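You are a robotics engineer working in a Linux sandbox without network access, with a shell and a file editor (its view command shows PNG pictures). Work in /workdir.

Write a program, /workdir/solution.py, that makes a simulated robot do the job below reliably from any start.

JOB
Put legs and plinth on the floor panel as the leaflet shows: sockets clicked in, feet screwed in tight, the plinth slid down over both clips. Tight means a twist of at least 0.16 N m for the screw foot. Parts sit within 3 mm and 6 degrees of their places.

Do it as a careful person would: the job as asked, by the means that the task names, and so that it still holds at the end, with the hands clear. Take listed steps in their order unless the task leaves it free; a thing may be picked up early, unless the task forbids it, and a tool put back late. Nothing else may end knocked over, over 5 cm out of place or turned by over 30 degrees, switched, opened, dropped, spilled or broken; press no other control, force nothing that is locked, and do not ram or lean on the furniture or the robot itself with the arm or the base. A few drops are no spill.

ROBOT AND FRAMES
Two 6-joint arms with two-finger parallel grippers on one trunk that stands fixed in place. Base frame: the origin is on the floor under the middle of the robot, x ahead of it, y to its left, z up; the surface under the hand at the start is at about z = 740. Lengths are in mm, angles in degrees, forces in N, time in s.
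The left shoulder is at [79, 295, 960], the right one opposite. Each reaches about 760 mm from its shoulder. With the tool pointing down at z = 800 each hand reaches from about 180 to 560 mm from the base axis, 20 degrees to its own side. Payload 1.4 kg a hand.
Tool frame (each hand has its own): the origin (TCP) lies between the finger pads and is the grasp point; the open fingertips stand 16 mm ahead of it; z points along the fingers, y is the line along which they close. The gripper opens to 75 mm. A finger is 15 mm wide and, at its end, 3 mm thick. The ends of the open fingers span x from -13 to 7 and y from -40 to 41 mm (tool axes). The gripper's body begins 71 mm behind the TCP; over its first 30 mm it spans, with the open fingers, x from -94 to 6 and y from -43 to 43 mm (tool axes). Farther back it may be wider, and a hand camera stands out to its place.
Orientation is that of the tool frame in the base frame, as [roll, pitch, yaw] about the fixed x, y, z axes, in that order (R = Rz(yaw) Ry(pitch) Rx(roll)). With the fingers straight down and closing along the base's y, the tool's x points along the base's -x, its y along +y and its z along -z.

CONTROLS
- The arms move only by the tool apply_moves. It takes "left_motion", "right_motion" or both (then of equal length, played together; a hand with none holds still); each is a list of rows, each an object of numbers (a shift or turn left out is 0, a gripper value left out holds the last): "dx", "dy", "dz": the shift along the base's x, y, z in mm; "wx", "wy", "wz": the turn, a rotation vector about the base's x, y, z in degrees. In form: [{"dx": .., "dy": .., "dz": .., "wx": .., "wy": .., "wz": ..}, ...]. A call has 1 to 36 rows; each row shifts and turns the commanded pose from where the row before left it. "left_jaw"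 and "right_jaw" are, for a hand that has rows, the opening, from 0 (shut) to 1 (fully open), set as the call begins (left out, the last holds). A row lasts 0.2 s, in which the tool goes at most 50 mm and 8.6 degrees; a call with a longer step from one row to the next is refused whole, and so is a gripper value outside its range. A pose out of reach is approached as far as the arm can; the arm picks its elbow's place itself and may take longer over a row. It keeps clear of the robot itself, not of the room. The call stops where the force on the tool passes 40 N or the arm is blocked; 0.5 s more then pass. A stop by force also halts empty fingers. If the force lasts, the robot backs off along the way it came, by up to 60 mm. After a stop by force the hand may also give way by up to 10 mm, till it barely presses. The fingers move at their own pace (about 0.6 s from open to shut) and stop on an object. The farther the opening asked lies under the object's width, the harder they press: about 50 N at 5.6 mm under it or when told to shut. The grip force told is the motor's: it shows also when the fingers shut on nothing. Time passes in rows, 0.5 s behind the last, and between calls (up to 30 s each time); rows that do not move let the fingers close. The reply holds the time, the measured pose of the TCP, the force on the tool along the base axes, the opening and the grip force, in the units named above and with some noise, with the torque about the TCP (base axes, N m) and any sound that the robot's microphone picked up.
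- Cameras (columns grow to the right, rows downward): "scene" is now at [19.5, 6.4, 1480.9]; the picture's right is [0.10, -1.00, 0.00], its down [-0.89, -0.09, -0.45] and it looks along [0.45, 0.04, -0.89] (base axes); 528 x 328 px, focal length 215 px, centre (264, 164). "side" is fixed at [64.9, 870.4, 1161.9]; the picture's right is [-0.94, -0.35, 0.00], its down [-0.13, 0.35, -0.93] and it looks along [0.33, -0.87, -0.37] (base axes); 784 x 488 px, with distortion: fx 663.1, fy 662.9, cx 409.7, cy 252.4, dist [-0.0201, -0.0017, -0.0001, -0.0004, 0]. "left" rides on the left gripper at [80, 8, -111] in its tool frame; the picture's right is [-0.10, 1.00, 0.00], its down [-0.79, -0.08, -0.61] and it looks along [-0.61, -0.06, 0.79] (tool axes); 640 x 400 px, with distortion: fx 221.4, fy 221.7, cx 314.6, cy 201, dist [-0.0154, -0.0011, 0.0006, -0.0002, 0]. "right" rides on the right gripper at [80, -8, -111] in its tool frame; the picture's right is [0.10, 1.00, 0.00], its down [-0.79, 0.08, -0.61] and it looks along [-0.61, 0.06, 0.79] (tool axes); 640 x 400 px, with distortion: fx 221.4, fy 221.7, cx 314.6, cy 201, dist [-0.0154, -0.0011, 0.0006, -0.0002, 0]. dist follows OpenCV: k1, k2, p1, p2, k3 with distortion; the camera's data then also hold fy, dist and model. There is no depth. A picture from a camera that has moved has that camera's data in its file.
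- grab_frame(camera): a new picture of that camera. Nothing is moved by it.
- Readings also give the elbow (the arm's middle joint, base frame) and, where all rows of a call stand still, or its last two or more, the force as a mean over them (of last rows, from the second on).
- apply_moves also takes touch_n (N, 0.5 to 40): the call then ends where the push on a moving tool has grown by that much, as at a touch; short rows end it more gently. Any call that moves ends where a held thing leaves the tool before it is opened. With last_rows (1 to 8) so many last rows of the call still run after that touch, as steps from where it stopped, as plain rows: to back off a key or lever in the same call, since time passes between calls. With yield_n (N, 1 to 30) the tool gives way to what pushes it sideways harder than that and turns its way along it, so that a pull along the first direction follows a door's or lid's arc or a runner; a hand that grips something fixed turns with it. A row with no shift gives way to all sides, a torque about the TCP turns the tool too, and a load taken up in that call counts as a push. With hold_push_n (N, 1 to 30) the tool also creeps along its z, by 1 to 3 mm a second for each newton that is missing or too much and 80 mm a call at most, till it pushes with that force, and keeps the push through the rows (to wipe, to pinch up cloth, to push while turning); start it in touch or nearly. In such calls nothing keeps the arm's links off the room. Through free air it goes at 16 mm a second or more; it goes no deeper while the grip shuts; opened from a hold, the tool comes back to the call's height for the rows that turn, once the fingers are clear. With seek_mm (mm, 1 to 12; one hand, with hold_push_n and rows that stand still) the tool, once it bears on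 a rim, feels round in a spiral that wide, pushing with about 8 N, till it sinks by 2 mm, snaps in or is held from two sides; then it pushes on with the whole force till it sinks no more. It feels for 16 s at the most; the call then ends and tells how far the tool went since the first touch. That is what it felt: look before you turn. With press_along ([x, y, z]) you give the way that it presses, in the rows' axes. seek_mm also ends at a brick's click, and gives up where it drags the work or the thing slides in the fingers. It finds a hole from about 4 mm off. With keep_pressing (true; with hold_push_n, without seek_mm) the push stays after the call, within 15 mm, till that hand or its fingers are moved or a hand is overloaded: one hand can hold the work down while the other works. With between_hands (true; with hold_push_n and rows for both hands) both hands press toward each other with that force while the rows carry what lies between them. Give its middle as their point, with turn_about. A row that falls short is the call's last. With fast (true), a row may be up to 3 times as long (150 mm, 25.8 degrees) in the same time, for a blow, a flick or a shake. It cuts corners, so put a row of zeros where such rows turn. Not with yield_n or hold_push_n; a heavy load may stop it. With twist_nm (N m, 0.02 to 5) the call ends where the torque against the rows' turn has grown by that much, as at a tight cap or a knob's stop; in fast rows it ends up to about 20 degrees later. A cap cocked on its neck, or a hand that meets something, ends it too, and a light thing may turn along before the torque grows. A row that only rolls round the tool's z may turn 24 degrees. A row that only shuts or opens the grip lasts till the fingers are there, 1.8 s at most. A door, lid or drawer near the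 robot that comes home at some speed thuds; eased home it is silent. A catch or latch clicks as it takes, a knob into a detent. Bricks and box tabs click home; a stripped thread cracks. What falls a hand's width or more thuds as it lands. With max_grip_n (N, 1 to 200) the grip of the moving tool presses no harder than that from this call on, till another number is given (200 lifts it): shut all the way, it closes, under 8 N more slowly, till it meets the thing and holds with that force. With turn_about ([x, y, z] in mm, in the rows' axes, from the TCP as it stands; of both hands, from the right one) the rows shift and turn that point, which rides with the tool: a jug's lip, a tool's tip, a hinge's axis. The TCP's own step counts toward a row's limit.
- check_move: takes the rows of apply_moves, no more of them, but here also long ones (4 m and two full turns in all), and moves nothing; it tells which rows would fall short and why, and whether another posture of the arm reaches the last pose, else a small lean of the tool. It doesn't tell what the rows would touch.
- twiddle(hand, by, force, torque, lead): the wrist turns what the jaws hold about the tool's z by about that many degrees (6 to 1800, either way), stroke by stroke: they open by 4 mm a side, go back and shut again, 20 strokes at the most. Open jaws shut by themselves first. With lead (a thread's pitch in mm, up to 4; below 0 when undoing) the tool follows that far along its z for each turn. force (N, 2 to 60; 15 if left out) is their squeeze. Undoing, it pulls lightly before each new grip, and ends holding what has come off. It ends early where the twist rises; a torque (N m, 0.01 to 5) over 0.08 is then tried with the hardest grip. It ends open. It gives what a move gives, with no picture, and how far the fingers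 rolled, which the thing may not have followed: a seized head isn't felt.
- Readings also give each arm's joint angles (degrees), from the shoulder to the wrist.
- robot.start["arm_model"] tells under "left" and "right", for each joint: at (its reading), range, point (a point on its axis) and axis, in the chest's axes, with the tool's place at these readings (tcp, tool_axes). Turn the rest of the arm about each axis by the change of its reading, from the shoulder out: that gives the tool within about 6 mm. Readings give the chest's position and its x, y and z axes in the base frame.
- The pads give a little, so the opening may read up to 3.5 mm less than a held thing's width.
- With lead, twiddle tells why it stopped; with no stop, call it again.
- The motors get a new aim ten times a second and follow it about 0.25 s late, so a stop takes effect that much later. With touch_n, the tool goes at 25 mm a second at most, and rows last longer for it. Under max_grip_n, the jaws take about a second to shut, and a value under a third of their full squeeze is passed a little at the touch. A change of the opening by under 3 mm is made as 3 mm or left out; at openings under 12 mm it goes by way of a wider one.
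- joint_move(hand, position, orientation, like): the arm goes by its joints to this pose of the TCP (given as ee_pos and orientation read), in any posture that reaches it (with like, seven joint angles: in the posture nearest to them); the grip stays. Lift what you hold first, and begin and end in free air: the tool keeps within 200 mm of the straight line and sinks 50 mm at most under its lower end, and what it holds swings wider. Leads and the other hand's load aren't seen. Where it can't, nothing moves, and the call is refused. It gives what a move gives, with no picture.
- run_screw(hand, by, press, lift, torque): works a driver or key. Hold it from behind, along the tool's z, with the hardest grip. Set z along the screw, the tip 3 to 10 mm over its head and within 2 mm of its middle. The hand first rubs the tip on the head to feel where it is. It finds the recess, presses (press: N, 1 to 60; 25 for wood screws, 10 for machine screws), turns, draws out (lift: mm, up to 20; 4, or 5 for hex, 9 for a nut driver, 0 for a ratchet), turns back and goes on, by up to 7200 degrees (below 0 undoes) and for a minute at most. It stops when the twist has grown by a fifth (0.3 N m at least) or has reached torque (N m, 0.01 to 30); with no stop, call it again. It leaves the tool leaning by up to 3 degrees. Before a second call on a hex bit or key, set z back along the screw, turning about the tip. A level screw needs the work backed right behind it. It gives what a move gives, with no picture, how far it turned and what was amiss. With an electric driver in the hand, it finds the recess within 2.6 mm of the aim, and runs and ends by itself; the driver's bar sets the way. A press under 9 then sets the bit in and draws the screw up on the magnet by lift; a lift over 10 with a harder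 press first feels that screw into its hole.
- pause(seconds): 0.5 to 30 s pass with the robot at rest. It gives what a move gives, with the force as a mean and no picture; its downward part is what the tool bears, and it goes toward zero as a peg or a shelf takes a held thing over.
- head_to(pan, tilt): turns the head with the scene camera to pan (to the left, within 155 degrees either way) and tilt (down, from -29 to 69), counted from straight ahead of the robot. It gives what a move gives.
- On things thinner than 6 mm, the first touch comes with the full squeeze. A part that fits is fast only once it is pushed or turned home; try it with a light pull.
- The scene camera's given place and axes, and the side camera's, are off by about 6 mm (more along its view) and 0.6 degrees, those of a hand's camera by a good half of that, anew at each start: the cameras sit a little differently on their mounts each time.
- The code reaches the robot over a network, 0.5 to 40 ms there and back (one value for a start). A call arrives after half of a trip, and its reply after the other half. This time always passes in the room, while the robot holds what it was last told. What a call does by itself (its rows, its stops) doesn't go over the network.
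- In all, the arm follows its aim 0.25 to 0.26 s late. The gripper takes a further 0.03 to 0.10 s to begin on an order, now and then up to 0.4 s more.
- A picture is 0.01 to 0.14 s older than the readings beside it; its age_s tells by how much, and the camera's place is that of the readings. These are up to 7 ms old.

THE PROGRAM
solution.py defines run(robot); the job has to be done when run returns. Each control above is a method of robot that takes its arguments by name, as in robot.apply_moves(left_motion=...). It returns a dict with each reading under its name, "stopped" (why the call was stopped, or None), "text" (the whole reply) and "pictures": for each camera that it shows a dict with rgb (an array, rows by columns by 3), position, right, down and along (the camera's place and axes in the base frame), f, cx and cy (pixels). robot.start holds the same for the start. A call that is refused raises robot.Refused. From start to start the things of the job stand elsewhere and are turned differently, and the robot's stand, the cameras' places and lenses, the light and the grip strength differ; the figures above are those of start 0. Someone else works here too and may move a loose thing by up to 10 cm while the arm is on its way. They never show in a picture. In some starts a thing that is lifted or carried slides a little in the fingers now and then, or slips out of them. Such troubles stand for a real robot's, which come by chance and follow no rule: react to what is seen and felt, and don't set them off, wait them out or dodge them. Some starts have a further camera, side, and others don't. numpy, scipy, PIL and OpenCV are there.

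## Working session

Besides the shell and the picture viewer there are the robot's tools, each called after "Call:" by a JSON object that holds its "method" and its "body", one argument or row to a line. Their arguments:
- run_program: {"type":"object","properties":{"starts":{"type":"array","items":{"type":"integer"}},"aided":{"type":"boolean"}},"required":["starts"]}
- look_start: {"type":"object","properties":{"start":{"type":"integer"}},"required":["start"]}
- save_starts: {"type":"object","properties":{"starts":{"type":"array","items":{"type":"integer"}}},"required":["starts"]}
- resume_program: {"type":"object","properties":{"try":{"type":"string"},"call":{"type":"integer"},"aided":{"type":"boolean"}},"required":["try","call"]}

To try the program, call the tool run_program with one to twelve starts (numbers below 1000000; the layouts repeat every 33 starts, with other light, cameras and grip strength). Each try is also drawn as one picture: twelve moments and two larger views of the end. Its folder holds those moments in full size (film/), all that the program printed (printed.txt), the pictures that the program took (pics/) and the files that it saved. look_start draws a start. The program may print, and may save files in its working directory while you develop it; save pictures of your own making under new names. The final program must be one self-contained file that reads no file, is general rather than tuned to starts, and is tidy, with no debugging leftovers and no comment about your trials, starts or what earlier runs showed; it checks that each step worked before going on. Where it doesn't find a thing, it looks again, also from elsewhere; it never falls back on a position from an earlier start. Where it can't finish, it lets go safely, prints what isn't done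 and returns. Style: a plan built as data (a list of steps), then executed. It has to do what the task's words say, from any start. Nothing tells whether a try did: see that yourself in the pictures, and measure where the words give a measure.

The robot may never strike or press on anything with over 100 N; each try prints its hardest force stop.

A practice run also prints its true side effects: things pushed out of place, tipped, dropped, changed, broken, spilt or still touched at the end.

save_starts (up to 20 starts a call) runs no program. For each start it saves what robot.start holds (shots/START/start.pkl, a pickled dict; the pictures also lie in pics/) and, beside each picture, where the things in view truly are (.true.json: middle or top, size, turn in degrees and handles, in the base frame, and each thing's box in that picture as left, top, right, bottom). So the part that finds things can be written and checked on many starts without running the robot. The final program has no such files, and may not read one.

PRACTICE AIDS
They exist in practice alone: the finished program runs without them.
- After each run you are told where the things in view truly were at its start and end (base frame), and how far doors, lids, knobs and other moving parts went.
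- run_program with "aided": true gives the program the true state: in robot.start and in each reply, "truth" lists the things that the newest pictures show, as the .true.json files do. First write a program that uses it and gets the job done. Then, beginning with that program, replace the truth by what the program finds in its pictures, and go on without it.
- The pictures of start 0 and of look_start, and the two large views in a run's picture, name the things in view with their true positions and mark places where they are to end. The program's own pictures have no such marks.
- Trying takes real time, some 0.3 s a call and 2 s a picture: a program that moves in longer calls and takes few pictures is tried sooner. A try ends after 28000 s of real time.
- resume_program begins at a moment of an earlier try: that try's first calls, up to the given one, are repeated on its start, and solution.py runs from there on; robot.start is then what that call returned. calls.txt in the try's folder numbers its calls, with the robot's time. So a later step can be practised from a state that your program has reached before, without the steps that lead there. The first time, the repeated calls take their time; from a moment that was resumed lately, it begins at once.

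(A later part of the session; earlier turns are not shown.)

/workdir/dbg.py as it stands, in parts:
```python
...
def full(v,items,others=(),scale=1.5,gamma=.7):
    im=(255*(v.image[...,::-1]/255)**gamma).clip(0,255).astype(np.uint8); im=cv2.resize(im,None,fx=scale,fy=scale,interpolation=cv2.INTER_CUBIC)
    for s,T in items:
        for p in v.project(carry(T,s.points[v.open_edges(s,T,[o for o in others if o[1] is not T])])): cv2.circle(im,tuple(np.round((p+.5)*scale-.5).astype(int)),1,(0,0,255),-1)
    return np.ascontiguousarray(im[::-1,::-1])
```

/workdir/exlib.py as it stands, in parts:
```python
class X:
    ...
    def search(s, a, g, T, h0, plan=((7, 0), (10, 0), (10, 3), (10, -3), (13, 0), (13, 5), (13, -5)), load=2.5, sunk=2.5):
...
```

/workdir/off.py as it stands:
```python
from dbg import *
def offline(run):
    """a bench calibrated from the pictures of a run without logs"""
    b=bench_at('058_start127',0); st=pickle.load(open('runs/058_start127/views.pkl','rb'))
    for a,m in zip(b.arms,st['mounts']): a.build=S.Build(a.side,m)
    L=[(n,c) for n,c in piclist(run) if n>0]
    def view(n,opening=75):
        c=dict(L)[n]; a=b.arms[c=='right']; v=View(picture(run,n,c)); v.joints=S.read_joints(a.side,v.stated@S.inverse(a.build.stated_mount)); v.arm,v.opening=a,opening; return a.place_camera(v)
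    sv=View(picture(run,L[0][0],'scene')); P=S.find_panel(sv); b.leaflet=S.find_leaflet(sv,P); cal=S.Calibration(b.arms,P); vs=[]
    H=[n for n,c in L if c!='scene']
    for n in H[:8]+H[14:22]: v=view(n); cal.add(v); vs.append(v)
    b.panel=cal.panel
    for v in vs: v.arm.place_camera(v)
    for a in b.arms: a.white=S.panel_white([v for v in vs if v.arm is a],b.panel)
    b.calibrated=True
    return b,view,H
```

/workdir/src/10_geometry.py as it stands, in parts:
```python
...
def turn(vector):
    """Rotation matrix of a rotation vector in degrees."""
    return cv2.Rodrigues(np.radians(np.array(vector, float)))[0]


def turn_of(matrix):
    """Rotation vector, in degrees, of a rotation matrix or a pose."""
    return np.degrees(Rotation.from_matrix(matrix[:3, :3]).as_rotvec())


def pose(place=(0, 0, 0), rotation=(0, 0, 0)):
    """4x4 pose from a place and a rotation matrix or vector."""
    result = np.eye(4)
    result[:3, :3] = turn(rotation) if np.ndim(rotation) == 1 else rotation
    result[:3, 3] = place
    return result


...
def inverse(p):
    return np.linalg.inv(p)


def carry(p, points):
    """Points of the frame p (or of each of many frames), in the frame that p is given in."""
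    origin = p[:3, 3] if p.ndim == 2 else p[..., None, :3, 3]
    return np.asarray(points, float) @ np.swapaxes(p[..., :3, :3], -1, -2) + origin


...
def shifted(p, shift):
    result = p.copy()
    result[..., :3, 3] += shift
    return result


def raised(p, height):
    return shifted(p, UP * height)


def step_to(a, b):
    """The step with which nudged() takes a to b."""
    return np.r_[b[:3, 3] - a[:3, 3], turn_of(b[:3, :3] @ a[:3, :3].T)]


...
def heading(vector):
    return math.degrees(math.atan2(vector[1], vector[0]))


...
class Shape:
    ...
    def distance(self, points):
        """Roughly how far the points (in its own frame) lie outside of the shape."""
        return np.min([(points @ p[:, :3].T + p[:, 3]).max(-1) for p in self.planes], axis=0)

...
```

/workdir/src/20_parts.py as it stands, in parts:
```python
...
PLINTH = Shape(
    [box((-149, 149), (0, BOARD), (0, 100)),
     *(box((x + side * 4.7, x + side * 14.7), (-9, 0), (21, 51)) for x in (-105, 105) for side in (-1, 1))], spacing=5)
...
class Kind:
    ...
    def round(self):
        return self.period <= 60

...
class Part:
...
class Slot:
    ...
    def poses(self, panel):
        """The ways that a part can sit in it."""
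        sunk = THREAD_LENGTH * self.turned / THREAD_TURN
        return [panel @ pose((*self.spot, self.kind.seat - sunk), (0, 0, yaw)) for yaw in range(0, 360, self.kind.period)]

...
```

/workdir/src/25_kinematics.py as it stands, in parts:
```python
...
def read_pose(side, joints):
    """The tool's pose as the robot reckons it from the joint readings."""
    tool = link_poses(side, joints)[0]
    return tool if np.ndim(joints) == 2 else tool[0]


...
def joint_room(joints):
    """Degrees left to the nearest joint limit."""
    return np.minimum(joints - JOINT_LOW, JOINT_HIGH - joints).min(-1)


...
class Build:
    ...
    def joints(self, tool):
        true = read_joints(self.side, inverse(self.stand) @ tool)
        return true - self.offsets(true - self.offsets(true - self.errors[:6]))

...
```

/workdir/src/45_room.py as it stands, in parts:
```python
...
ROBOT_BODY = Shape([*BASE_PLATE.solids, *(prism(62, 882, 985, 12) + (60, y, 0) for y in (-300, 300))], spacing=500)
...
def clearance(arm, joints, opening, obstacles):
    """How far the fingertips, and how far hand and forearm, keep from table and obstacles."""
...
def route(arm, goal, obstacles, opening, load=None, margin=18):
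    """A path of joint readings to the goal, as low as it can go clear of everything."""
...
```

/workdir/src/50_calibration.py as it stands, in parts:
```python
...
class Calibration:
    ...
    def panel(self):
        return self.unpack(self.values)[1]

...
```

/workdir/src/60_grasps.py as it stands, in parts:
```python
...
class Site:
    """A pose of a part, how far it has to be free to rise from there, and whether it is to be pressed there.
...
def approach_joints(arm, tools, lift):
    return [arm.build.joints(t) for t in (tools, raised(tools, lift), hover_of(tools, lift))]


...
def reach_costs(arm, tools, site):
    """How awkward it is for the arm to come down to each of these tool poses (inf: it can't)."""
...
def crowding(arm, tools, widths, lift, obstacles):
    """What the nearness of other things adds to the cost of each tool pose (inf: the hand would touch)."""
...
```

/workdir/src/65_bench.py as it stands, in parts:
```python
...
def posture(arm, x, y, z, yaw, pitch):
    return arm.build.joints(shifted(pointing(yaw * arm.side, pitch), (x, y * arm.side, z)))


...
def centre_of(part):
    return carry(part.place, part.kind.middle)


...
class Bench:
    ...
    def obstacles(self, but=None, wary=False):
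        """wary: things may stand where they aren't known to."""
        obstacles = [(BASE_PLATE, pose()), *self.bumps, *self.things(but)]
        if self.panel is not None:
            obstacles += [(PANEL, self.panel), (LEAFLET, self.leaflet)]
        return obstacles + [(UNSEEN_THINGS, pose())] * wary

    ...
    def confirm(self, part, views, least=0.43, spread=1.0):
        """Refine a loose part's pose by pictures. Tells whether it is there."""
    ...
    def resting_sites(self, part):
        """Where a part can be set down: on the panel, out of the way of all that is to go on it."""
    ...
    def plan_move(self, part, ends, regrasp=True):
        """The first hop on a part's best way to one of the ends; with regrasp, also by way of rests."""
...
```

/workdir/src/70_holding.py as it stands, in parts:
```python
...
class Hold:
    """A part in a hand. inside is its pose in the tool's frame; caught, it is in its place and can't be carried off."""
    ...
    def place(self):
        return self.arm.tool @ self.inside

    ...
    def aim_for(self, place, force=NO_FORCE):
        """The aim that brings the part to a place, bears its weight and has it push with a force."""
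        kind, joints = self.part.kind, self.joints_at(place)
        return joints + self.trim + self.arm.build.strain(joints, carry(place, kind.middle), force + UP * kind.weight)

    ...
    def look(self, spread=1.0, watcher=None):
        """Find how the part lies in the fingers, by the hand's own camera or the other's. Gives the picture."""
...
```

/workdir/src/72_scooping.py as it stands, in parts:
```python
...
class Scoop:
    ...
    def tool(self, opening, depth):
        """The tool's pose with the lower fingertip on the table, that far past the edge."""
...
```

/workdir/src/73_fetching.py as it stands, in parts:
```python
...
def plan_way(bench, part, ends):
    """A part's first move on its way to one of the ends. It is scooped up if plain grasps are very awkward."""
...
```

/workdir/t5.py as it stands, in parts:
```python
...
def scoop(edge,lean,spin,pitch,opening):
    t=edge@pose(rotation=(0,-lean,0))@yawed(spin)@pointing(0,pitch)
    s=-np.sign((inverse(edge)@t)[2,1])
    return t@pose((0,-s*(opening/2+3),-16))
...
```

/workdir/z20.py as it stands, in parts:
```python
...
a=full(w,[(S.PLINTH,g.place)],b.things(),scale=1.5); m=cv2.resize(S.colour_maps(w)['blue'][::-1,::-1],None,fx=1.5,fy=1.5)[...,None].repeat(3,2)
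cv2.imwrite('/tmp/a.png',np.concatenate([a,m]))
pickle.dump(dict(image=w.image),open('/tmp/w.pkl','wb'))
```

Call:
{"method": "run_program", "body": {
  "starts": [213,337,347,349,360,361,342]
}}

```text
start 213: the program ran to its end; ended at 1758 s after 855 calls; force stops 0; side effects: none; picture: runs/060_start213/film.png
truly, at the start (base frame, mm): floor panel middle [450.0, -9.0, 749.0], turned -92.0 degrees; leg tube middle [255.0, 514.0, 757.0], turned 3.0 degrees; plinth clip middle [492.0, -237.0, 756.0], turned 90.0 degrees; leg tube middle [376.0, 223.0, 795.0], turned -87.0 degrees; plinth clip middle [541.0, -315.0, 756.0], turned 158.0 degrees; leg tube middle [551.0, 301.0, 794.0], turned 69.0 degrees; leg tube middle [583.0, 202.0, 785.0], turned -19.0 degrees; short plinth middle [482.0, -440.0, 799.0], turned 157.0 degrees; leg socket middle [372.0, 398.0, 768.0], turned -83.0 degrees; leg socket middle [545.0, 402.0, 763.0], turned -116.0 degrees; leg socket middle [351.0, 274.0, 767.0], turned -79.0 degrees; leg socket middle [472.0, 314.0, 768.0], turned -87.0 degrees; screw foot middle [310.0, -235.0, 771.0], turned -90.0 degrees; screw foot middle [310.0, -322.0, 771.0], turned -90.0 degrees; screw foot middle [397.0, -235.0, 771.0], turned -90.0 degrees; screw foot middle [397.0, -322.0, 771.0], turned -90.0 degrees
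truly, at the end (base frame, mm): floor panel middle [412.0, -7.0, 749.0], turned -93.0 degrees; leg tube middle [308.0, -107.0, 810.0], turned -154.0 degrees; plinth clip middle [505.0, 94.0, 791.0], turned 88.0 degrees; leg tube middle [497.0, 94.0, 809.0], turned -95.0 degrees; plinth clip middle [495.0, -116.0, 791.0], turned 88.0 degrees; leg tube middle [487.0, -115.0, 809.0], turned 25.0 degrees; leg tube middle [318.0, 103.0, 809.0], turned -33.0 degrees; short plinth middle [533.0, -12.0, 808.0], turned 87.0 degrees; leg socket middle [307.0, -107.0, 767.0], turned -93.0 degrees; leg socket middle [497.0, 94.0, 766.0], turned -93.0 degrees; leg socket middle [317.0, 103.0, 766.0], turned 87.0 degrees; leg socket middle [487.0, -115.0, 766.0], turned 87.0 degrees; screw foot middle [318.0, 103.0, 848.0], turned -117.0 degrees; screw foot middle [308.0, -107.0, 848.0], turned -47.0 degrees; screw foot middle [497.0, 94.0, 847.0], turned -41.0 degrees; screw foot middle [487.0, -115.0, 847.0], turned -60.0 degrees
put in socket 1: the left arm was stopped: stopped in row 6 (left hand): the held thing left the tool; the commanded pose is now the measured one
All parts are in place.

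start 337: the program ran to its end; ended at 1523 s after 765 calls; force stops 0; side effects: none; picture: runs/060_start337/film.png
truly, at the start (base frame, mm): floor panel middle [410.0, 50.0, 749.0], turned -90.0 degrees; leg tube middle [289.0, 239.0, 794.0], turned -2.0 degrees; plinth clip middle [627.0, -138.0, 747.0], turned 123.0 degrees; leg tube middle [374.0, 272.0, 795.0], turned -90.0 degrees; plinth clip middle [485.0, -284.0, 756.0], turned -77.0 degrees; leg tube middle [521.0, 366.0, 794.0], turned -134.0 degrees; leg tube middle [580.0, 315.0, 785.0], turned -104.0 degrees; short plinth middle [432.0, -459.0, 752.0], turned -6.0 degrees; leg socket middle [336.0, 492.0, 763.0], turned 41.0 degrees; leg socket middle [501.0, 461.0, 768.0], turned -49.0 degrees; leg socket middle [306.0, 374.0, 767.0], turned -31.0 degrees; leg socket middle [437.0, 349.0, 767.0], turned 16.0 degrees; screw foot middle [309.0, -143.0, 770.0], turned 176.0 degrees; screw foot middle [318.0, -260.0, 771.0], turned -90.0 degrees; screw foot middle [482.0, -206.0, 770.0], turned -178.0 degrees; screw foot middle [405.0, -260.0, 771.0], turned -90.0 degrees
truly, at the end (base frame, mm): floor panel middle [410.0, 50.0, 749.0], turned -90.0 degrees; leg tube middle [309.0, 155.0, 809.0], turned 28.0 degrees; plinth clip middle [498.0, -55.0, 791.0], turned 90.0 degrees; leg tube middle [490.0, 155.0, 809.0], turned -92.0 degrees; plinth clip middle [498.0, 155.0, 791.0], turned 89.0 degrees; leg tube middle [490.0, -55.0, 809.0], turned -151.0 degrees; leg tube middle [309.0, -56.0, 809.0], turned -150.0 degrees; short plinth middle [532.0, 49.0, 808.0], turned 90.0 degrees; leg socket middle [310.0, -56.0, 766.0], turned -90.0 degrees; leg socket middle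 [490.0, -55.0, 766.0], turned -90.0 degrees; leg socket middle [309.0, 154.0, 766.0], turned -90.0 degrees; leg socket middle [490.0, 155.0, 766.0], turned -90.0 degrees; screw foot middle [490.0, 155.0, 847.0], turned -159.0 degrees; screw foot middle [309.0, -56.0, 847.0], turned -53.0 degrees; screw foot middle [309.0, 155.0, 847.0], turned -110.0 degrees; screw foot middle [490.0, -55.0, 847.0], turned -82.0 degrees
All parts are in place.

start 347: the program ran to its end; ended at 1734 s after 874 calls; force stops 0; side effects: none; picture: runs/060_start347/film.png
truly, at the start (base frame, mm): floor panel middle [460.0, 50.0, 749.0], turned -90.0 degrees; leg tube middle [329.0, 185.0, 774.0], turned -3.0 degrees; plinth clip middle [711.0, -190.0, 747.0], turned -36.0 degrees; leg tube middle [424.0, 272.0, 795.0], turned -90.0 degrees; plinth clip middle [550.0, -289.0, 756.0], turned 110.0 degrees; leg tube middle [496.0, 272.0, 795.0], turned -90.0 degrees; leg tube middle [678.0, 216.0, 757.0], turned -93.0 degrees; short plinth middle [460.0, -353.0, 799.0], turned 0.0 degrees; leg socket middle [421.0, 497.0, 763.0], turned 0.0 degrees; leg socket middle [616.0, 465.0, 763.0], turned 42.0 degrees; leg socket middle [395.0, 358.0, 768.0], turned -90.0 degrees; leg socket middle [474.0, 371.0, 767.0], turned 158.0 degrees; screw foot middle [368.0, -173.0, 771.0], turned -90.0 degrees; screw foot middle [523.0, -179.0, 770.0], turned -1.0 degrees; screw foot middle [455.0, -173.0, 771.0], turned -90.0 degrees; screw foot middle [455.0, -260.0, 771.0], turned -90.0 degrees
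truly, at the end (base frame, mm): floor panel middle [405.0, 51.0, 749.0], turned -89.0 degrees; leg tube middle [303.0, 155.0, 809.0], turned 89.0 degrees; plinth clip middle [494.0, -53.0, 791.0], turned 91.0 degrees; leg tube middle [483.0, 157.0, 809.0], turned -91.0 degrees; plinth clip middle [491.0, 157.0, 791.0], turned 92.0 degrees; leg tube middle [486.0, -53.0, 809.0], turned -152.0 degrees; leg tube middle [305.0, -56.0, 810.0], turned 150.0 degrees; short plinth middle [525.0, 54.0, 808.0], turned 91.0 degrees; leg socket middle [306.0, -56.0, 767.0], turned -89.0 degrees; leg socket middle [486.0, -53.0, 766.0], turned -89.0 degrees; leg socket middle [483.0, 157.0, 766.0], turned -89.0 degrees; leg socket middle [303.0, 155.0, 766.0], turned 91.0 degrees; screw foot middle [483.0, 157.0, 847.0], turned -90.0 degrees; screw foot middle [304.0, -57.0, 848.0], turned 46.0 degrees; screw foot middle [304.0, 155.0, 847.0], turned -37.0 degrees; screw foot middle [486.0, -53.0, 847.0], turned -86.0 degrees
All parts are in place.

start 349: the program ran to its end; ended at 1909 s after 901 calls; force stops 0; side effects: none; picture: runs/060_start349/film.png
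truly, at the start (base frame, mm): floor panel middle [523.0, -10.0, 749.0], turned -91.0 degrees; leg tube middle [320.0, 194.0, 794.0], turned 99.0 degrees; plinth clip middle [599.0, -202.0, 756.0], turned -103.0 degrees; leg tube middle [364.0, 270.0, 794.0], turned 20.0 degrees; plinth clip middle [577.0, -308.0, 756.0], turned -157.0 degrees; leg tube middle [490.0, 146.0, 773.0], turned 16.0 degrees; leg tube middle [594.0, 213.0, 794.0], turned 26.0 degrees; short plinth middle [460.0, -403.0, 799.0], turned 0.0 degrees; leg socket middle [410.0, 447.0, 764.0], turned -75.0 degrees; leg socket middle [587.0, 411.0, 767.0], turned 179.0 degrees; leg socket middle [444.0, 335.0, 767.0], turned -1.0 degrees; leg socket middle [579.0, 318.0, 767.0], turned -104.0 degrees; screw foot middle [368.0, -223.0, 771.0], turned -90.0 degrees; screw foot middle [380.0, -341.0, 770.0], turned -154.0 degrees; screw foot middle [455.0, -223.0, 771.0], turned -90.0 degrees; screw foot middle [455.0, -310.0, 771.0], turned -90.0 degrees
truly, at the end (base frame, mm): floor panel middle [398.0, -10.0, 749.0], turned -92.0 degrees; leg tube middle [475.0, -117.0, 809.0], turned 87.0 degrees; plinth clip middle [489.0, 93.0, 791.0], turned 88.0 degrees; leg tube middle [302.0, 99.0, 809.0], turned -34.0 degrees; plinth clip middle [482.0, -117.0, 791.0], turned 88.0 degrees; leg tube middle [481.0, 93.0, 809.0], turned 86.0 degrees; leg tube middle [295.0, -111.0, 809.0], turned -31.0 degrees; short plinth middle [518.0, -13.0, 808.0], turned 88.0 degrees; leg socket middle [301.0, 99.0, 766.0], turned 88.0 degrees; leg socket middle [481.0, 93.0, 766.0], turned 88.0 degrees; leg socket middle [294.0, -111.0, 766.0], turned -92.0 degrees; leg socket middle [474.0, -117.0, 766.0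], turned 88.0 degrees; screw foot middle [475.0, -117.0, 847.0], turned -72.0 degrees; screw foot middle [481.0, 93.0, 847.0], turned -105.0 degrees; screw foot middle [295.0, -111.0, 847.0], turned 4.0 degrees; screw foot middle [302.0, 99.0, 847.0], turned -59.0 degrees
All parts are in place.

start 360: the program ran to its end; ended at 1545 s after 765 calls; force stops 0; side effects: none; picture: runs/060_start360/film.png
truly, at the start (base frame, mm): floor panel middle [460.0, 50.0, 749.0], turned -90.0 degrees; leg tube middle [352.0, 272.0, 795.0], turned -90.0 degrees; plinth clip middle [626.0, -153.0, 753.0], turned 118.0 degrees; leg tube middle [449.0, 180.0, 774.0], turned 2.0 degrees; plinth clip middle [529.0, -238.0, 756.0], turned 23.0 degrees; leg tube middle [496.0, 272.0, 795.0], turned -90.0 degrees; leg tube middle [705.0, 287.0, 756.0], turned -84.0 degrees; short plinth middle [459.0, -380.0, 799.0], turned 149.0 degrees; leg socket middle [357.0, 421.0, 767.0], turned 81.0 degrees; leg socket middle [581.0, 474.0, 767.0], turned 55.0 degrees; leg socket middle [395.0, 358.0, 768.0], turned -90.0 degrees; leg socket middle [598.0, 384.0, 767.0], turned 179.0 degrees; screw foot middle [366.0, -162.0, 771.0], turned -92.0 degrees; screw foot middle [363.0, -249.0, 771.0], turned -92.0 degrees; screw foot middle [453.0, -164.0, 771.0], turned -92.0 degrees; screw foot middle [450.0, -251.0, 771.0], turned -92.0 degrees
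truly, at the end (base frame, mm): floor panel middle [397.0, 52.0, 749.0], turned -92.0 degrees; leg tube middle [481.0, 154.0, 809.0], turned -154.0 degrees; plinth clip middle [489.0, 154.0, 791.0], turned 88.0 degrees; leg tube middle [302.0, 160.0, 809.0], turned -34.0 degrees; plinth clip middle [481.0, -56.0, 791.0], turned 88.0 degrees; leg tube middle [473.0, -56.0, 809.0], turned -154.0 degrees; leg tube middle [293.0, -49.0, 810.0], turned 148.0 degrees; short plinth middle [518.0, 47.0, 808.0], turned 88.0 degrees; leg socket middle [301.0, 161.0, 766.0], turned 88.0 degrees; leg socket middle [481.0, 154.0, 766.0], turned 88.0 degrees; leg socket middle [293.0, -49.0, 767.0], turned -92.0 degrees; leg socket middle [473.0, -56.0, 766.0], turned 88.0 degrees; screw foot middle [481.0, 154.0, 847.0], turned -93.0 degrees; screw foot middle [473.0, -56.0, 847.0], turned -65.0 degrees; screw foot middle [292.0, -49.0, 848.0], turned -61.0 degrees; screw foot middle [302.0, 160.0, 848.0], turned -60.0 degrees
All parts are in place.

start 361: the program ran to its end; ended at 2442 s after 1168 calls; force stops 0; side effects: none; picture: runs/060_start361/film.png
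truly, at the start (base frame, mm): floor panel middle [431.0, 43.0, 749.0], turned 3.0 degrees; leg tube middle [303.0, 235.0, 794.0], turned -113.0 degrees; plinth clip middle [525.0, -160.0, 756.0], turned -86.0 degrees; leg tube middle [379.0, 235.0, 794.0], turned 76.0 degrees; plinth clip middle [528.0, -265.0, 756.0], turned -95.0 degrees; leg tube middle [446.0, 272.0, 795.0], turned -90.0 degrees; leg tube middle [509.0, 238.0, 794.0], turned 63.0 degrees; short plinth middle [410.0, -353.0, 799.0], turned 0.0 degrees; leg socket middle [351.0, 487.0, 763.0], turned 58.0 degrees; leg socket middle [578.0, 459.0, 758.0], turned 154.0 degrees; leg socket middle [345.0, 358.0, 768.0], turned -90.0 degrees; leg socket middle [475.0, 358.0, 768.0], turned -90.0 degrees; screw foot middle [318.0, -173.0, 771.0], turned -90.0 degrees; screw foot middle [318.0, -260.0, 771.0], turned -90.0 degrees; screw foot middle [405.0, -173.0, 771.0], turned -90.0 degrees; screw foot middle [405.0, -260.0, 771.0], turned -90.0 degrees
truly, at the end (base frame, mm): floor panel middle [431.0, 46.0, 749.0], turned 2.0 degrees; leg tube middle [329.0, -57.0, 809.0], turned -178.0 degrees; plinth clip middle [533.0, 137.0, 791.0], turned -178.0 degrees; leg tube middle [533.0, 129.0, 809.0], turned 62.0 degrees; plinth clip middle [324.0, 130.0, 791.0], turned 178.0 degrees; leg tube middle [323.0, 123.0, 809.0], turned -118.0 degrees; leg tube middle [539.0, -51.0, 809.0], turned 62.0 degrees; short plinth middle [361.0, 43.0, 768.0], turned -1.0 degrees; leg socket middle [533.0, 129.0, 766.0], turned 2.0 degrees; leg socket middle [539.0, -51.0, 766.0], turned 2.0 degrees; leg socket middle [323.0, 123.0, 766.0], turned -178.0 degrees; leg socket middle [329.0, -57.0, 766.0],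 turned -178.0 degrees; screw foot middle [318.0, -173.0, 771.0], turned -90.0 degrees; screw foot middle [318.0, -260.0, 771.0], turned -90.0 degrees; screw foot middle [405.0, -173.0, 771.0], turned -90.0 degrees; screw foot middle [405.0, -260.0, 771.0], turned -90.0 degrees
put in socket 3: the left arm was stopped: stopped in row 7 (left hand): the held thing left the tool; the commanded pose is now the measured one
put in the plinth: the right arm was stopped: out of reach
find the panel and the parts: the plinth didn't stay where it was set down
put in the plinth: no way was found to bring the plinth to its place
make room for clip 1: no way was found to bring the plinth to its place
make room for clip 1: no way was found to bring the plinth to its place
find the panel and the parts: the right arm was stopped: stopped in row 7 (right hand): the held thing left the tool; the commanded pose is now the measured one
make room for clip 1: no way was found to bring the plinth to its place
put in the plinth: no way was found to bring the plinth to its place
put in the plinth: no way was found to bring the plinth to its place
find the panel and the parts: the plinth didn't stay where it was set down
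put in the plinth: the plinth has slipped from the fingers
put in the plinth: no way was found to bring the plinth to its place
find the panel and the parts: the right arm was stopped: stopped in row 5 (right hand): the held thing left the tool; the commanded pose is now the measured one
put in the plinth: no way was found to bring the plinth to its place
Not done: the plinth, foot 1, foot 2, foot 3, foot 4.

start 342: the program ran to its end; ended at 1582 s after 767 calls; force stops 0; side effects: none; picture: runs/060_start342/film.png
truly, at the start (base frame, mm): floor panel middle [378.0, 0.0, 749.0], turned -88.0 degrees; leg tube middle [214.0, 206.0, 794.0], turned -159.0 degrees; plinth clip middle [523.0, -205.0, 753.0], turned -89.0 degrees; leg tube middle [324.0, 222.0, 795.0], turned -90.0 degrees; plinth clip middle [450.0, -310.0, 756.0], turned 90.0 degrees; leg tube middle [594.0, 282.0, 757.0], turned 90.0 degrees; leg tube middle [466.0, 270.0, 794.0], turned 99.0 degrees; short plinth middle [386.0, -376.0, 799.0], turned 1.0 degrees; leg socket middle [228.0, 446.0, 763.0], turned -145.0 degrees; leg socket middle [537.0, 380.0, 758.0], turned -176.0 degrees; leg socket middle [295.0, 308.0, 768.0], turned -90.0 degrees; leg socket middle [387.0, 287.0, 767.0], turned -175.0 degrees; screw foot middle [268.0, -223.0, 771.0], turned -90.0 degrees; screw foot middle [268.0, -310.0, 771.0], turned -90.0 degrees; screw foot middle [374.0, -200.0, 770.0], turned 15.0 degrees; screw foot middle [368.0, -282.0, 770.0], turned 96.0 degrees
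truly, at the end (base frame, mm): floor panel middle [378.0, 0.0, 749.0], turned -88.0 degrees; leg tube middle [276.0, 102.0, 810.0], turned 150.0 degrees; plinth clip middle [469.0, -102.0, 791.0], turned 93.0 degrees; leg tube middle [455.0, 107.0, 809.0], turned -89.0 degrees; plinth clip middle [462.0, 107.0, 791.0], turned 92.0 degrees; leg tube middle [281.0, -108.0, 810.0], turned 30.0 degrees; leg tube middle [461.0, -103.0, 809.0], turned 29.0 degrees; short plinth middle [498.0, 3.0, 808.0], turned 92.0 degrees; leg socket middle [461.0, -103.0, 766.0], turned 92.0 degrees; leg socket middle [281.0, -108.0, 767.0], turned 92.0 degrees; leg socket middle [275.0, 102.0, 767.0], turned 92.0 degrees; leg socket middle [455.0, 107.0, 766.0], turned 92.0 degrees; screw foot middle [276.0, 103.0, 848.0], turned -121.0 degrees; screw foot middle [281.0, -108.0, 848.0], turned -123.0 degrees; screw foot middle [461.0, -103.0, 847.0], turned 9.0 degrees; screw foot middle [455.0, 107.0, 847.0], turned 108.0 degrees
put in socket 3: the left arm was stopped: stopped in row 4 (left hand): the held thing left the tool; the commanded pose is now the measured one
All parts are in place.
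```

```bash
cd /workdir; ls runs/060_start361 runs/060_start361/pics | head -20; ls runs/060_start361/pics | wc -l; grep -n -i "stopped\|out of reach\|thud" runs/060_start361/calls.txt | head -30; sed -n 1,3p runs/060_start361/calls.txt; ls runs/060_start361/pics | awk -F_ '$1>480' | grep png | tr '\n' ' ' | cut -c1-2500
```

```text
runs/060_start361:
calls.txt
film
film.png
pics
printed.txt
solution.py

runs/060_start361/pics:
000_left.json
000_left.png
000_right.json
000_right.png
000_scene.json
000_scene.png
000_side.json
000_side.png
005_scene.json
005_scene.png
008_left.json
696
1 3.0 s apply_moves
2 7.4 s apply_moves
3 8.5 s head_to
1000_right.png 1002_right.png 1004_right.png 1007_left.png 1009_left.png 1011_left.png 1013_left.png 1015_left.png 1017_left.png 1020_left.png 1022_left.png 1044_left.png 1046_left.png 1048_left.png 1051_right.png 1053_right.png 1055_right.png 1057_right.png 1059_right.png 1061_right.png 1063_right.png 1065_right.png 1067_right.png 1070_left.png 1072_left.png 1074_left.png 1076_left.png 1078_left.png 1081_left.png 1084_right.png 1099_right.png 1104_right.png 1120_left.png 1122_left.png 1124_left.png 1127_right.png 1129_right.png 1132_right.png 1134_right.png 1136_right.png 1138_right.png 1140_right.png 1142_right.png 1144_right.png 1147_left.png 1149_left.png 1151_left.png 1153_left.png 1155_left.png 1157_left.png 1160_right.png 1175_right.png 1180_right.png 1191_right.png 1195_left.png 1197_left.png 1199_left.png 1202_right.png 1204_right.png 1206_right.png 1208_right.png 1210_right.png 1212_right.png 1214_right.png 1216_right.png 1218_right.png 1221_left.png 1223_left.png 1225_left.png 1227_left.png 1229_left.png 1231_left.png 486_left.png 492_left.png 495_right.png 502_right.png 510_right.png 519_right.png 523_left.png 525_left.png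 527_left.png 530_right.png 533_right.png 535_right.png 537_right.png 539_right.png 541_right.png 543_right.png 545_right.png 547_right.png 550_left.png 552_left.png 554_left.png 556_left.png 558_left.png 560_left.png 564_right.png 580_right.png 585_right.png 596_right.png 600_left.png 602_left.png 604_left.png 607_right.png 609_right.png 611_right.png 613_right.png 615_right.png 617_right.png 619_right.png 621_right.png 623_right.png 627_left.png 629_left.png 631_left.png 633_left.png 635_left.png 637_left.png 639_left.png 655_left.png 660_left.png 669_left.png 671_left.png 673_left.png 675_left.png 678_right.png 680_right.png 682_right.png 685_right.png 687_right.png 689_right.png 691_right.png 693_right.png 695_right.png 698_left.png 700_left.png 702_left.png 704_left.png 706_left.png 708_left.png 712_right.png 728_right.png 733_right.png 749_left.png 751_left.png 753_left.png 757_right.png 759_right.png 761_right.png 763_right.png 765_right.png 767_right.png 769_right.png 771_right.png 773_right.png 776_left.png 778_left.png 780_left.png 782_left.png 784_left.png 786_left.png 789_left.png 805_left.png 810_left.png 821_left.png 823_left.png 825_left.png 827_left.png 830_right.png 832_right.png 834_right.png 836_right.png 839_right.png 841_right.png 843_right.png 845_right.png 847_right.png 850_left.png 852_left.png 854_left
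```

View /workdir/runs/060_start361/film.png

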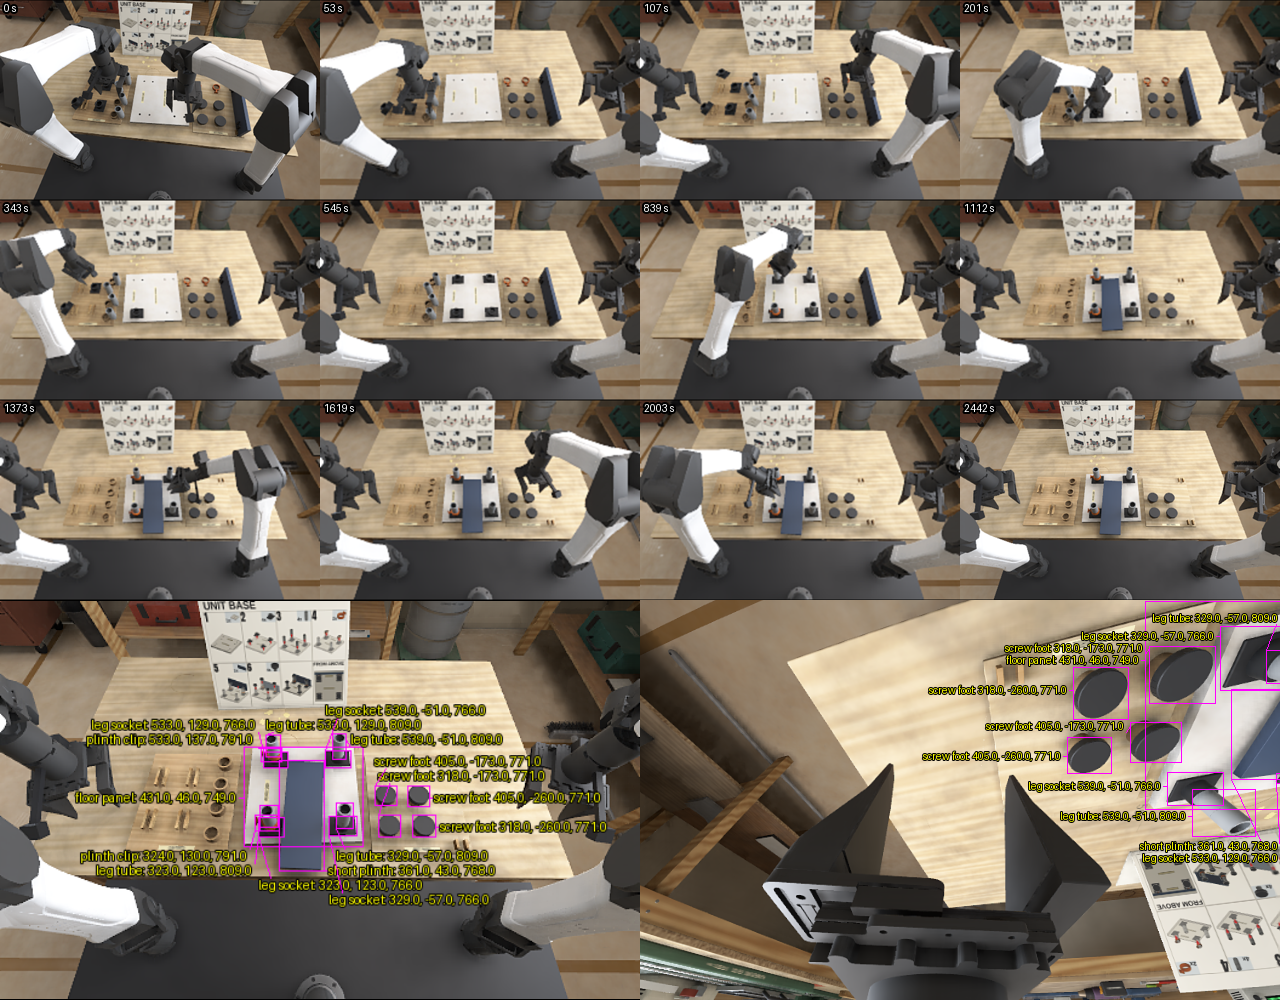

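```bash
cd /workdir; sed -n '492,520p' runs/060_start361/calls.txt | tr '\n' ';'; echo; cat > z25.py <<'E'
from off import *
run='060_start361'
b,view,H=offline(run)
ims=[]
for n in (495,502,510,519,564,580,585,596):
    v=view(n,16); t=v.tool; print(n,t[:3,3].round(),S.turn_of(t@S.DOWN).round(),v.joints.round(),round(S.joint_room(v.joints),1))
    im=full(v,[],scale=0.8); cv2.putText(im,str(n),(5,20),0,.7,(0,0,255),2); ims.append(im)
cv2.imwrite('/tmp/a.png',np.concatenate([np.concatenate(ims[k:k+2],1) for k in range(0,8,2)]))
print(b.panel[:3,3],S.heading(b.panel[:,0]))
E
python3 z25.py; cat src/25_kinematics.py | sed -n 1,60p
```

```text
492 1000.3 s apply_moves;493 1000.3 s grab_frame;494 1003.3 s apply_moves;495 1003.3 s grab_frame;496 1006.1 s apply_moves;497 1006.1 s grab_frame;498 1008.9 s apply_moves;499 1008.9 s grab_frame;500 1012.1 s apply_moves;501 1015.9 s apply_moves;502 1015.9 s grab_frame;503 1018.5 s apply_moves;504 1018.5 s grab_frame;505 1020.9 s apply_moves;506 1020.9 s grab_frame;507 1023.9 s apply_moves;508 1023.9 s grab_frame;509 1026.7 s apply_moves;510 1026.7 s grab_frame;511 1029.5 s apply_moves;512 1029.5 s grab_frame;513 1055.8 s apply_moves;514 1060.5 s apply_moves;515 1060.6 s grab_frame;516 1062.5 s apply_moves;517 1064.7 s apply_moves;518 1065.4 s apply_moves;519 1066.2 s apply_moves;520 1068.3 s apply_moves;
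495 [ 398. -358.  893.] [ -0. -15.  -0.] [-10.  13. 109.  40.  88.  -7.] 48.1
502 [ 409. -357.  857.] [ -0. -14.   0.] [ -9.  19. 110.  34.  88.  -7.] 54.1
510 [410.   8. 878.] [  3. -12.   2.] [40. 42. 69. 54. 94. 40.] 33.8
519 [366. -33. 928.] [ 8. -8.  2.] [37. 26. 83. 56. 88. 38.] 32.0
564 [409. -45. 839.] [60. -1.  5.] [ 16.  40. 105.   9.  32.  25.] 30.2
580 [415.  11. 832.] [62. -1.  4.] [ 23.  44. 104.  -6.  34.  39.] 31.8
585 [428.   4. 842.] [63. -8.  1.] [ 22.  41. 109. -16.  38.  44.] 35.5
596 [422. -37. 863.] [65. -5. -0.] [ 16.  36. 112.  -8.  31.  39.] 29.4
[427.76  44.66 758.01] 2.4663982600575944
# ---------------------------------------------------------------- the arms' build

JOINT_LOW = np.array([-148, -88, 18, -88, 2, -118.0])
JOINT_HIGH = np.array([173, 118, 175, 88, 178, 118.0])
UPPER_ARM, FOREARM, WRIST_LINK = 264, (245, 60), 74
STIFFNESS = np.array([80, 80, 80, 10, 10, 10.0])  # N m per radian
WRIST_IN_TOOL = np.array([-44, 0, -166.25])
DOWN = pose(rotation=(0, 180, 0))

FINGER_TIP = np.r_[box((-4, 6), (0, 3), (16,)), box((-25, 6), (0, 8), (-10,))]
FINGER = np.r_[box((-4, 6), (0, 3), (16,)), box((-46, 6), (0, 19), (-35,)), box((-50, 6), (0, 26), (-50, -62))]
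FINGER_BACK = np.r_[box((-46,), (0, 19), (-35,)), box((-94, -46), (0, 26), (-50, -66))]
PALM = box((-94, 8), (-45, 45), (-105, -68))
WRIST = box((-84, -4), (-40, 40), (-140, -105))
CAMERA, CAMERA_STALK = np.array([80.0, 0, -111]), box((0, 97), (-24, 24), (-135, -94))


def pointing(yaw=0.0, pitch=0.0, roll=0.0):
    """Turn of a tool that points down, then leans sideways by roll and toward its yaw by pitch."""
    return yawed(yaw) @ pose(rotation=(0, -pitch, 0)) @ pose(rotation=(roll, 0, 0)) @ DOWN


def both_fingers(points, opening):
    one = points + (0, opening / 2, 0)
    return [one, one * (1, -1, 1)]


@functools.cache
def hand_shape(opening):
    return Shape([*both_fingers(FINGER, opening), *both_fingers(FINGER_BACK, opening), PALM, WRIST], spacing=50)


def link_poses(side, joints):
    """For joint readings (n x 6): the tool's poses, and the places of shoulder, elbow and both wrist joints."""
    q = np.atleast_2d(joints)
    azimuth = np.radians(-side * q[:, 0])
    outward = np.c_[np.cos(azimuth), np.sin(azimuth), np.zeros(len(q))]

    def link(out, up, lean):
        cos, sin = np.cos(np.radians(lean))[:, None], np.sin(np.radians(lean))[:, None]
        return outward * (out * cos + up * sin) + UP * (up * cos - out * sin)

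    lean = q[:, 1:4].sum(1) - 180
    shoulder = (60, 300 * side, 960) + 20 * outward
    elbow = shoulder + link(0, UPPER_ARM, q[:, 1])
    knuckle = elbow + link(*FOREARM, q[:, 1] + q[:, 2] - 90)
    wrist = knuckle + link(0, -WRIST_LINK, lean)
    angles = np.c_[-side * q[:, 0], lean, side * (q[:, 4] - 90)]
    axes = Rotation.from_euler("ZYX", angles, True) * Rotation.from_rotvec(np.outer(side * q[:, 5], UP), True)
    tool = np.tile(np.eye(4), (len(q), 1, 1))
    tool[:, :3, :3] = axes.as_matrix() @ DOWN[:3, :3]
    tool[:, :3, 3] = wrist - tool[:, :3, :3] @ WRIST_IN_TOOL
    return tool, np.stack([shoulder, elbow, knuckle, wrist], 1)


def read_pose(side, joints):
    """The tool's pose as the robot reckons it from the joint readings."""
    tool = link_poses(side, joints)[0]
    return tool if np.ndim(joints) == 2 else tool[0]
```

View /tmp/a.png

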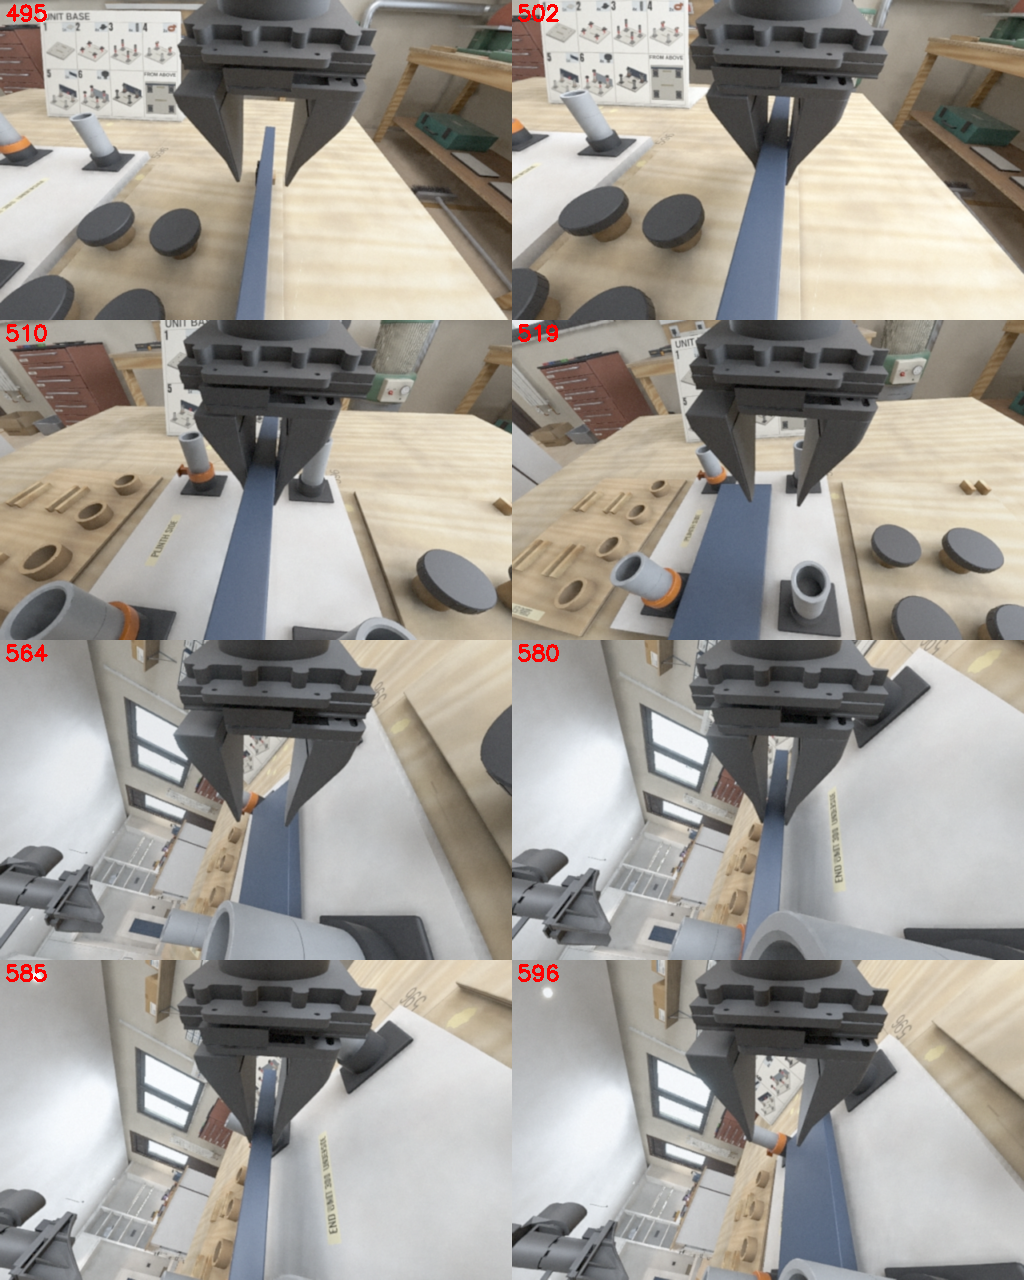

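```bash
cd /workdir; cat > z26.py <<'E'
from off import *
run='060_start361'
b,view,H=offline(run)
b.panel=S.pose((431,46,758),(0,0,2))
for s in b.slots[:10]: s.part=S.Part(s.kind,s.poses(b.panel)[0])
b.loose=[S.Part(S.FEET,S.pose((x,y,750))) for x in (318,405) for y in (-173,-260)]
part=S.Part(S.PLINTHS,S.pose((410,-353,749.5),(0,0,180))@S.pose((0,-3.5,0))); b.loose.append(part)
L,R=b.arms; L.aim=L.joints=S.posture(L,*S.PARKING)
v=view(495,36); print(b.confirm(part,[v]),part.place[:3,3],S.heading(part.place[:,0]))
slot=b.plinth_slot; ends=[S.Site(p,47,False,S.carry(b.panel,(0,22,10))-b.panel[:3,3]) for p in slot.poses(b.panel)]
def show(m): return None if m is None else (round(m.cost,1),m.arm.name,m.goal[:3,3].round(),round(S.heading(m.goal[:,0])),m.last,m.arm.build.joints(m.goal@m.grasp).round())
m=b.plan_move(part,ends); print(show(m))
w=view(502,16); R.joints=R.aim=w.joints; R.opening=16
h=S.Hold.__new__(S.Hold); h.bench,h.part,h.width,h.arm,h.trim=b,part,16,R,np.zeros(6); h.source=part.place
part.place=S.raised(part.place,w.tool[2,3]-80-part.place[2,3]); h.inside=S.inverse(w.tool)@part.place; R.look=lambda:w; h.look(1); part.place=h.place; b.hold=h
m=b.plan_move(part,ends); print(show(m))
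load=S.carry(h.inside,S.PLINTH.points[::5]); goal=S.raised(m.goal,35) if not m.last else S.shifted(m.goal,S.UP*50+m.goal[:3,1]*14)
path=S.route(R,h.aim_for(goal),b.obstacles(part),16,load)
for q in path: t=R.build.tool(q); print(q.round(),round(S.joint_room(q)),t[:3,3].round(),S.turn_of(t@S.DOWN).round(),round(S.ROBOT_BODY.distance(S.carry(S.read_pose(-1,q),S.CAMERA_STALK)).min()))
# the scoop
b.hold=None; part.place=S.pose((420,60,767),S.turn((0,0,180))@S.turn((90,0,0)))@S.pose((0,0,-50))
V=[view(n) for n in (523,525,527,530,533,535)]
print(b.confirm(part,V,spread=4),S.centre_of(part),part.place[:3,:3].round(2))
m=S.plan_way(b,part,ends); print(m.cost,m.arm.name,m.scoop and m.scoop.edge)
w=view(580,16); R.joints=R.aim=w.joints; R.look=lambda:w; h.inside=S.inverse(m.scoop.grasp); b.hold=h; i0=h.inside; h.look(2); print('inside',S.step_to(i0,h.inside)); part.place=h.place
print(len(b.resting_sites(part)),show(b.plan_move(part,ends)),show(b.plan_move(part,b.resting_sites(part),regrasp=False)))
h.inside=i0; print(show(b.plan_move(part,ends)),show(b.plan_move(part,b.resting_sites(part),regrasp=False)))
E
python3 z26.py
```

```text
True [ 408.34 -349.09  745.68] 179.85397533966858
(np.float64(14.0), 'right', array([428.,  36., 758.]), -88, False, array([ 41.,  50.,  64.,  50.,  74., -47.]))
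(np.float64(12.6), 'right', array([428.,  36., 758.]), -88, False, array([ 42.,  54.,  56.,  57.,  77., -47.]))
[ -9.  18. 109.  36.  88.  -7.] 52 [ 410. -358.  866.] [ -0. -14.   0.] 125
[ -9.  17. 106.  40.  88.  -7.] 48 [ 412. -358.  884.] [ -0. -14.   0.] 127
[ -9.  16. 101.  47.  88.  -7.] 41 [ 413. -358.  915.] [ -0. -14.   0.] 136
[-9. 14. 96. 54. 88. -7.] 34 [ 409. -358.  947.] [ -0. -14.   0.] 137
[ -6.  16.  91.  56.  87. -10.] 32 [ 425. -339.  954.] [  1. -14.   6.] 151
[ -2.  19.  86.  58.  86. -13.] 30 [ 440. -317.  957.] [  1. -14.  13.] 165
[  1.  22.  81.  60.  86. -15.] 28 [ 455. -292.  960.] [  2. -14.  19.] 179
[  5.  25.  76.  61.  85. -18.] 27 [ 467. -267.  963.] [  3. -14.  26.] 182
[  9.  28.  72.  63.  84. -21.] 25 [ 476. -239.  964.] [  4. -14.  32.] 195
[ 12.  31.  67.  65.  83. -24.] 23 [ 484. -210.  965.] [  5. -15.  39.] 207
[ 16.  34.  62.  67.  83. -27.] 21 [ 489. -180.  965.] [  5. -15.  45.] 218
[ 20.  37.  57.  68.  82. -30.] 20 [ 491. -150.  965.] [  6. -15.  52.] 228
[ 23.  40.  53.  70.  81. -33.] 18 [ 490. -118.  964.] [  7. -15.  59.] 237
[ 27.  43.  48.  72.  80. -35.] 16 [486. -87. 962.] [  8. -15.  65.] 244
[ 31.  46.  43.  74.  80. -38.] 14 [480. -55. 960.] [  9. -15.  72.] 249
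[ 34.  49.  38.  76.  79. -41.] 12 [471. -24. 957.] [ 10. -15.  78.] 252
[ 38.  52.  33.  77.  78. -44.] 11 [458.   7. 954.] [ 11. -16.  85.] 253
[ 42.  55.  29.  79.  77. -47.] 9 [443.  37. 950.] [ 12. -16.  91.] 250
[ 42.  54.  37.  72.  77. -47.] 16 [443.  41. 920.] [ 12. -15.  92.] 252
[ 42.  54.  43.  68.  77. -47.] 20 [443.  41. 901.] [ 12. -14.  92.] 252
[ 42.  53.  47.  65.  77. -47.] 23 [442.  40. 887.] [ 12. -14.  92.] 252
[ 42.  53.  49.  64.  77. -47.] 24 [441.  39. 882.] [ 12. -14.  92.] 251
[ 42.  53.  49.  64.  77. -47.] 24 [441.  39. 882.] [ 12. -14.  92.] 251
True [412.7   50.78 768.36] [[-1.   -0.04 -0.07]
 [-0.07 -0.06  1.  ]
 [-0.05  1.    0.05]]
15.612981872563294 left [  0  -9 100]
inside [-8.85 -1.55  3.37  1.3   0.65  0.9 ]
4 None None
None None
```

```bash
cd /workdir; cat >> z26.py <<'E'
held=S.inverse(h.inside)@S.pose((0,0,-2.5)); print('held',held[:3,3],S.turn_of(held@S.DOWN))
for site in b.resting_sites(part):
    tools=(site.place@held)[None]; st=S.approach_joints(R,tools,35)
    print(site.place[:3,3].round(),round(S.heading(site.place[:,0])),S.reach_costs(R,tools,site),S.crowding(R,tools,np.array([16.]),35,b.obstacles(part)),st[0].round(),[np.round(S.clearance(R,j,36,b.obstacles(part))).ravel() for j in st], np.round(S.clearance(R,st[0],16,b.obstacles(part))).ravel())
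print(b.bumps)
E
python3 z26.py | tail -8; python3 - <<'E'
L=[l.split() for l in open('/workdir/runs/060_start361/calls.txt')]
g=[int(l[0]) for l in L if l[-1]=='grab_frame']
import glob,re
p=sorted(int(re.search(r'(\d+)_',f.split('/')[-1])[1]) for f in glob.glob('/workdir/runs/060_start361/pics/*.png')); p=[x for x in p if x]
m=dict(zip(p,g)); print(len(p),len(g),[(k,m[k]) for k in (495,502,510,519,564,580,585)])
print([' '.join(l) for l in L if m[502]-1<=int(l[0])<=m[519]])
E
```

```text
4 None None
None None
held [  0.    8.  105.5] [  0.  -0. 180.]
[431.  33. 758.] 2 [inf] [0.86] [[  46.   47.   64.   66.   89. -133.]] [array([40., 35.]), array([40., 35.]), array([40., 35.])] [40. 35.]
[435.  36. 758.] 92 [inf] [0.86] [[ 39.  47.  65.  65.  89. 129.]] [array([40., 35.]), array([40., 35.]), array([40., 35.])] [40. 35.]
[431.  40. 758.] -178 [inf] [0.86] [[39. 74.  8. 95. 89. 39.]] [array([40., 35.]), array([40., 35.]), array([40., 35.])] [40. 35.]
[428.  36. 758.] -88 [inf] [0.86] [[ 46.  74.   7.  96.  89. -44.]] [array([40., 35.]), array([40., 35.]), array([40., 35.])] [40. 35.]
[]
344 344 [(495, 449), (502, 456), (510, 463), (519, 472), (564, 515), (580, 531), (585, 536)]
['455 921.4 s apply_moves', '456 921.4 s grab_frame', '457 925.9 s apply_moves', '458 927.4 s apply_moves', '459 928.5 s apply_moves', '460 929.2 s apply_moves', '461 930.8 s apply_moves', '462 935.1 s apply_moves', '463 935.1 s grab_frame', '464 937.8 s apply_moves', '465 941.0 s apply_moves', '466 944.0 s apply_moves', '467 945.6 s apply_moves', '468 946.3 s apply_moves', '469 947.3 s apply_moves', '470 949.2 s apply_moves', '471 951.3 s apply_moves', '472 951.4 s grab_frame']
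```

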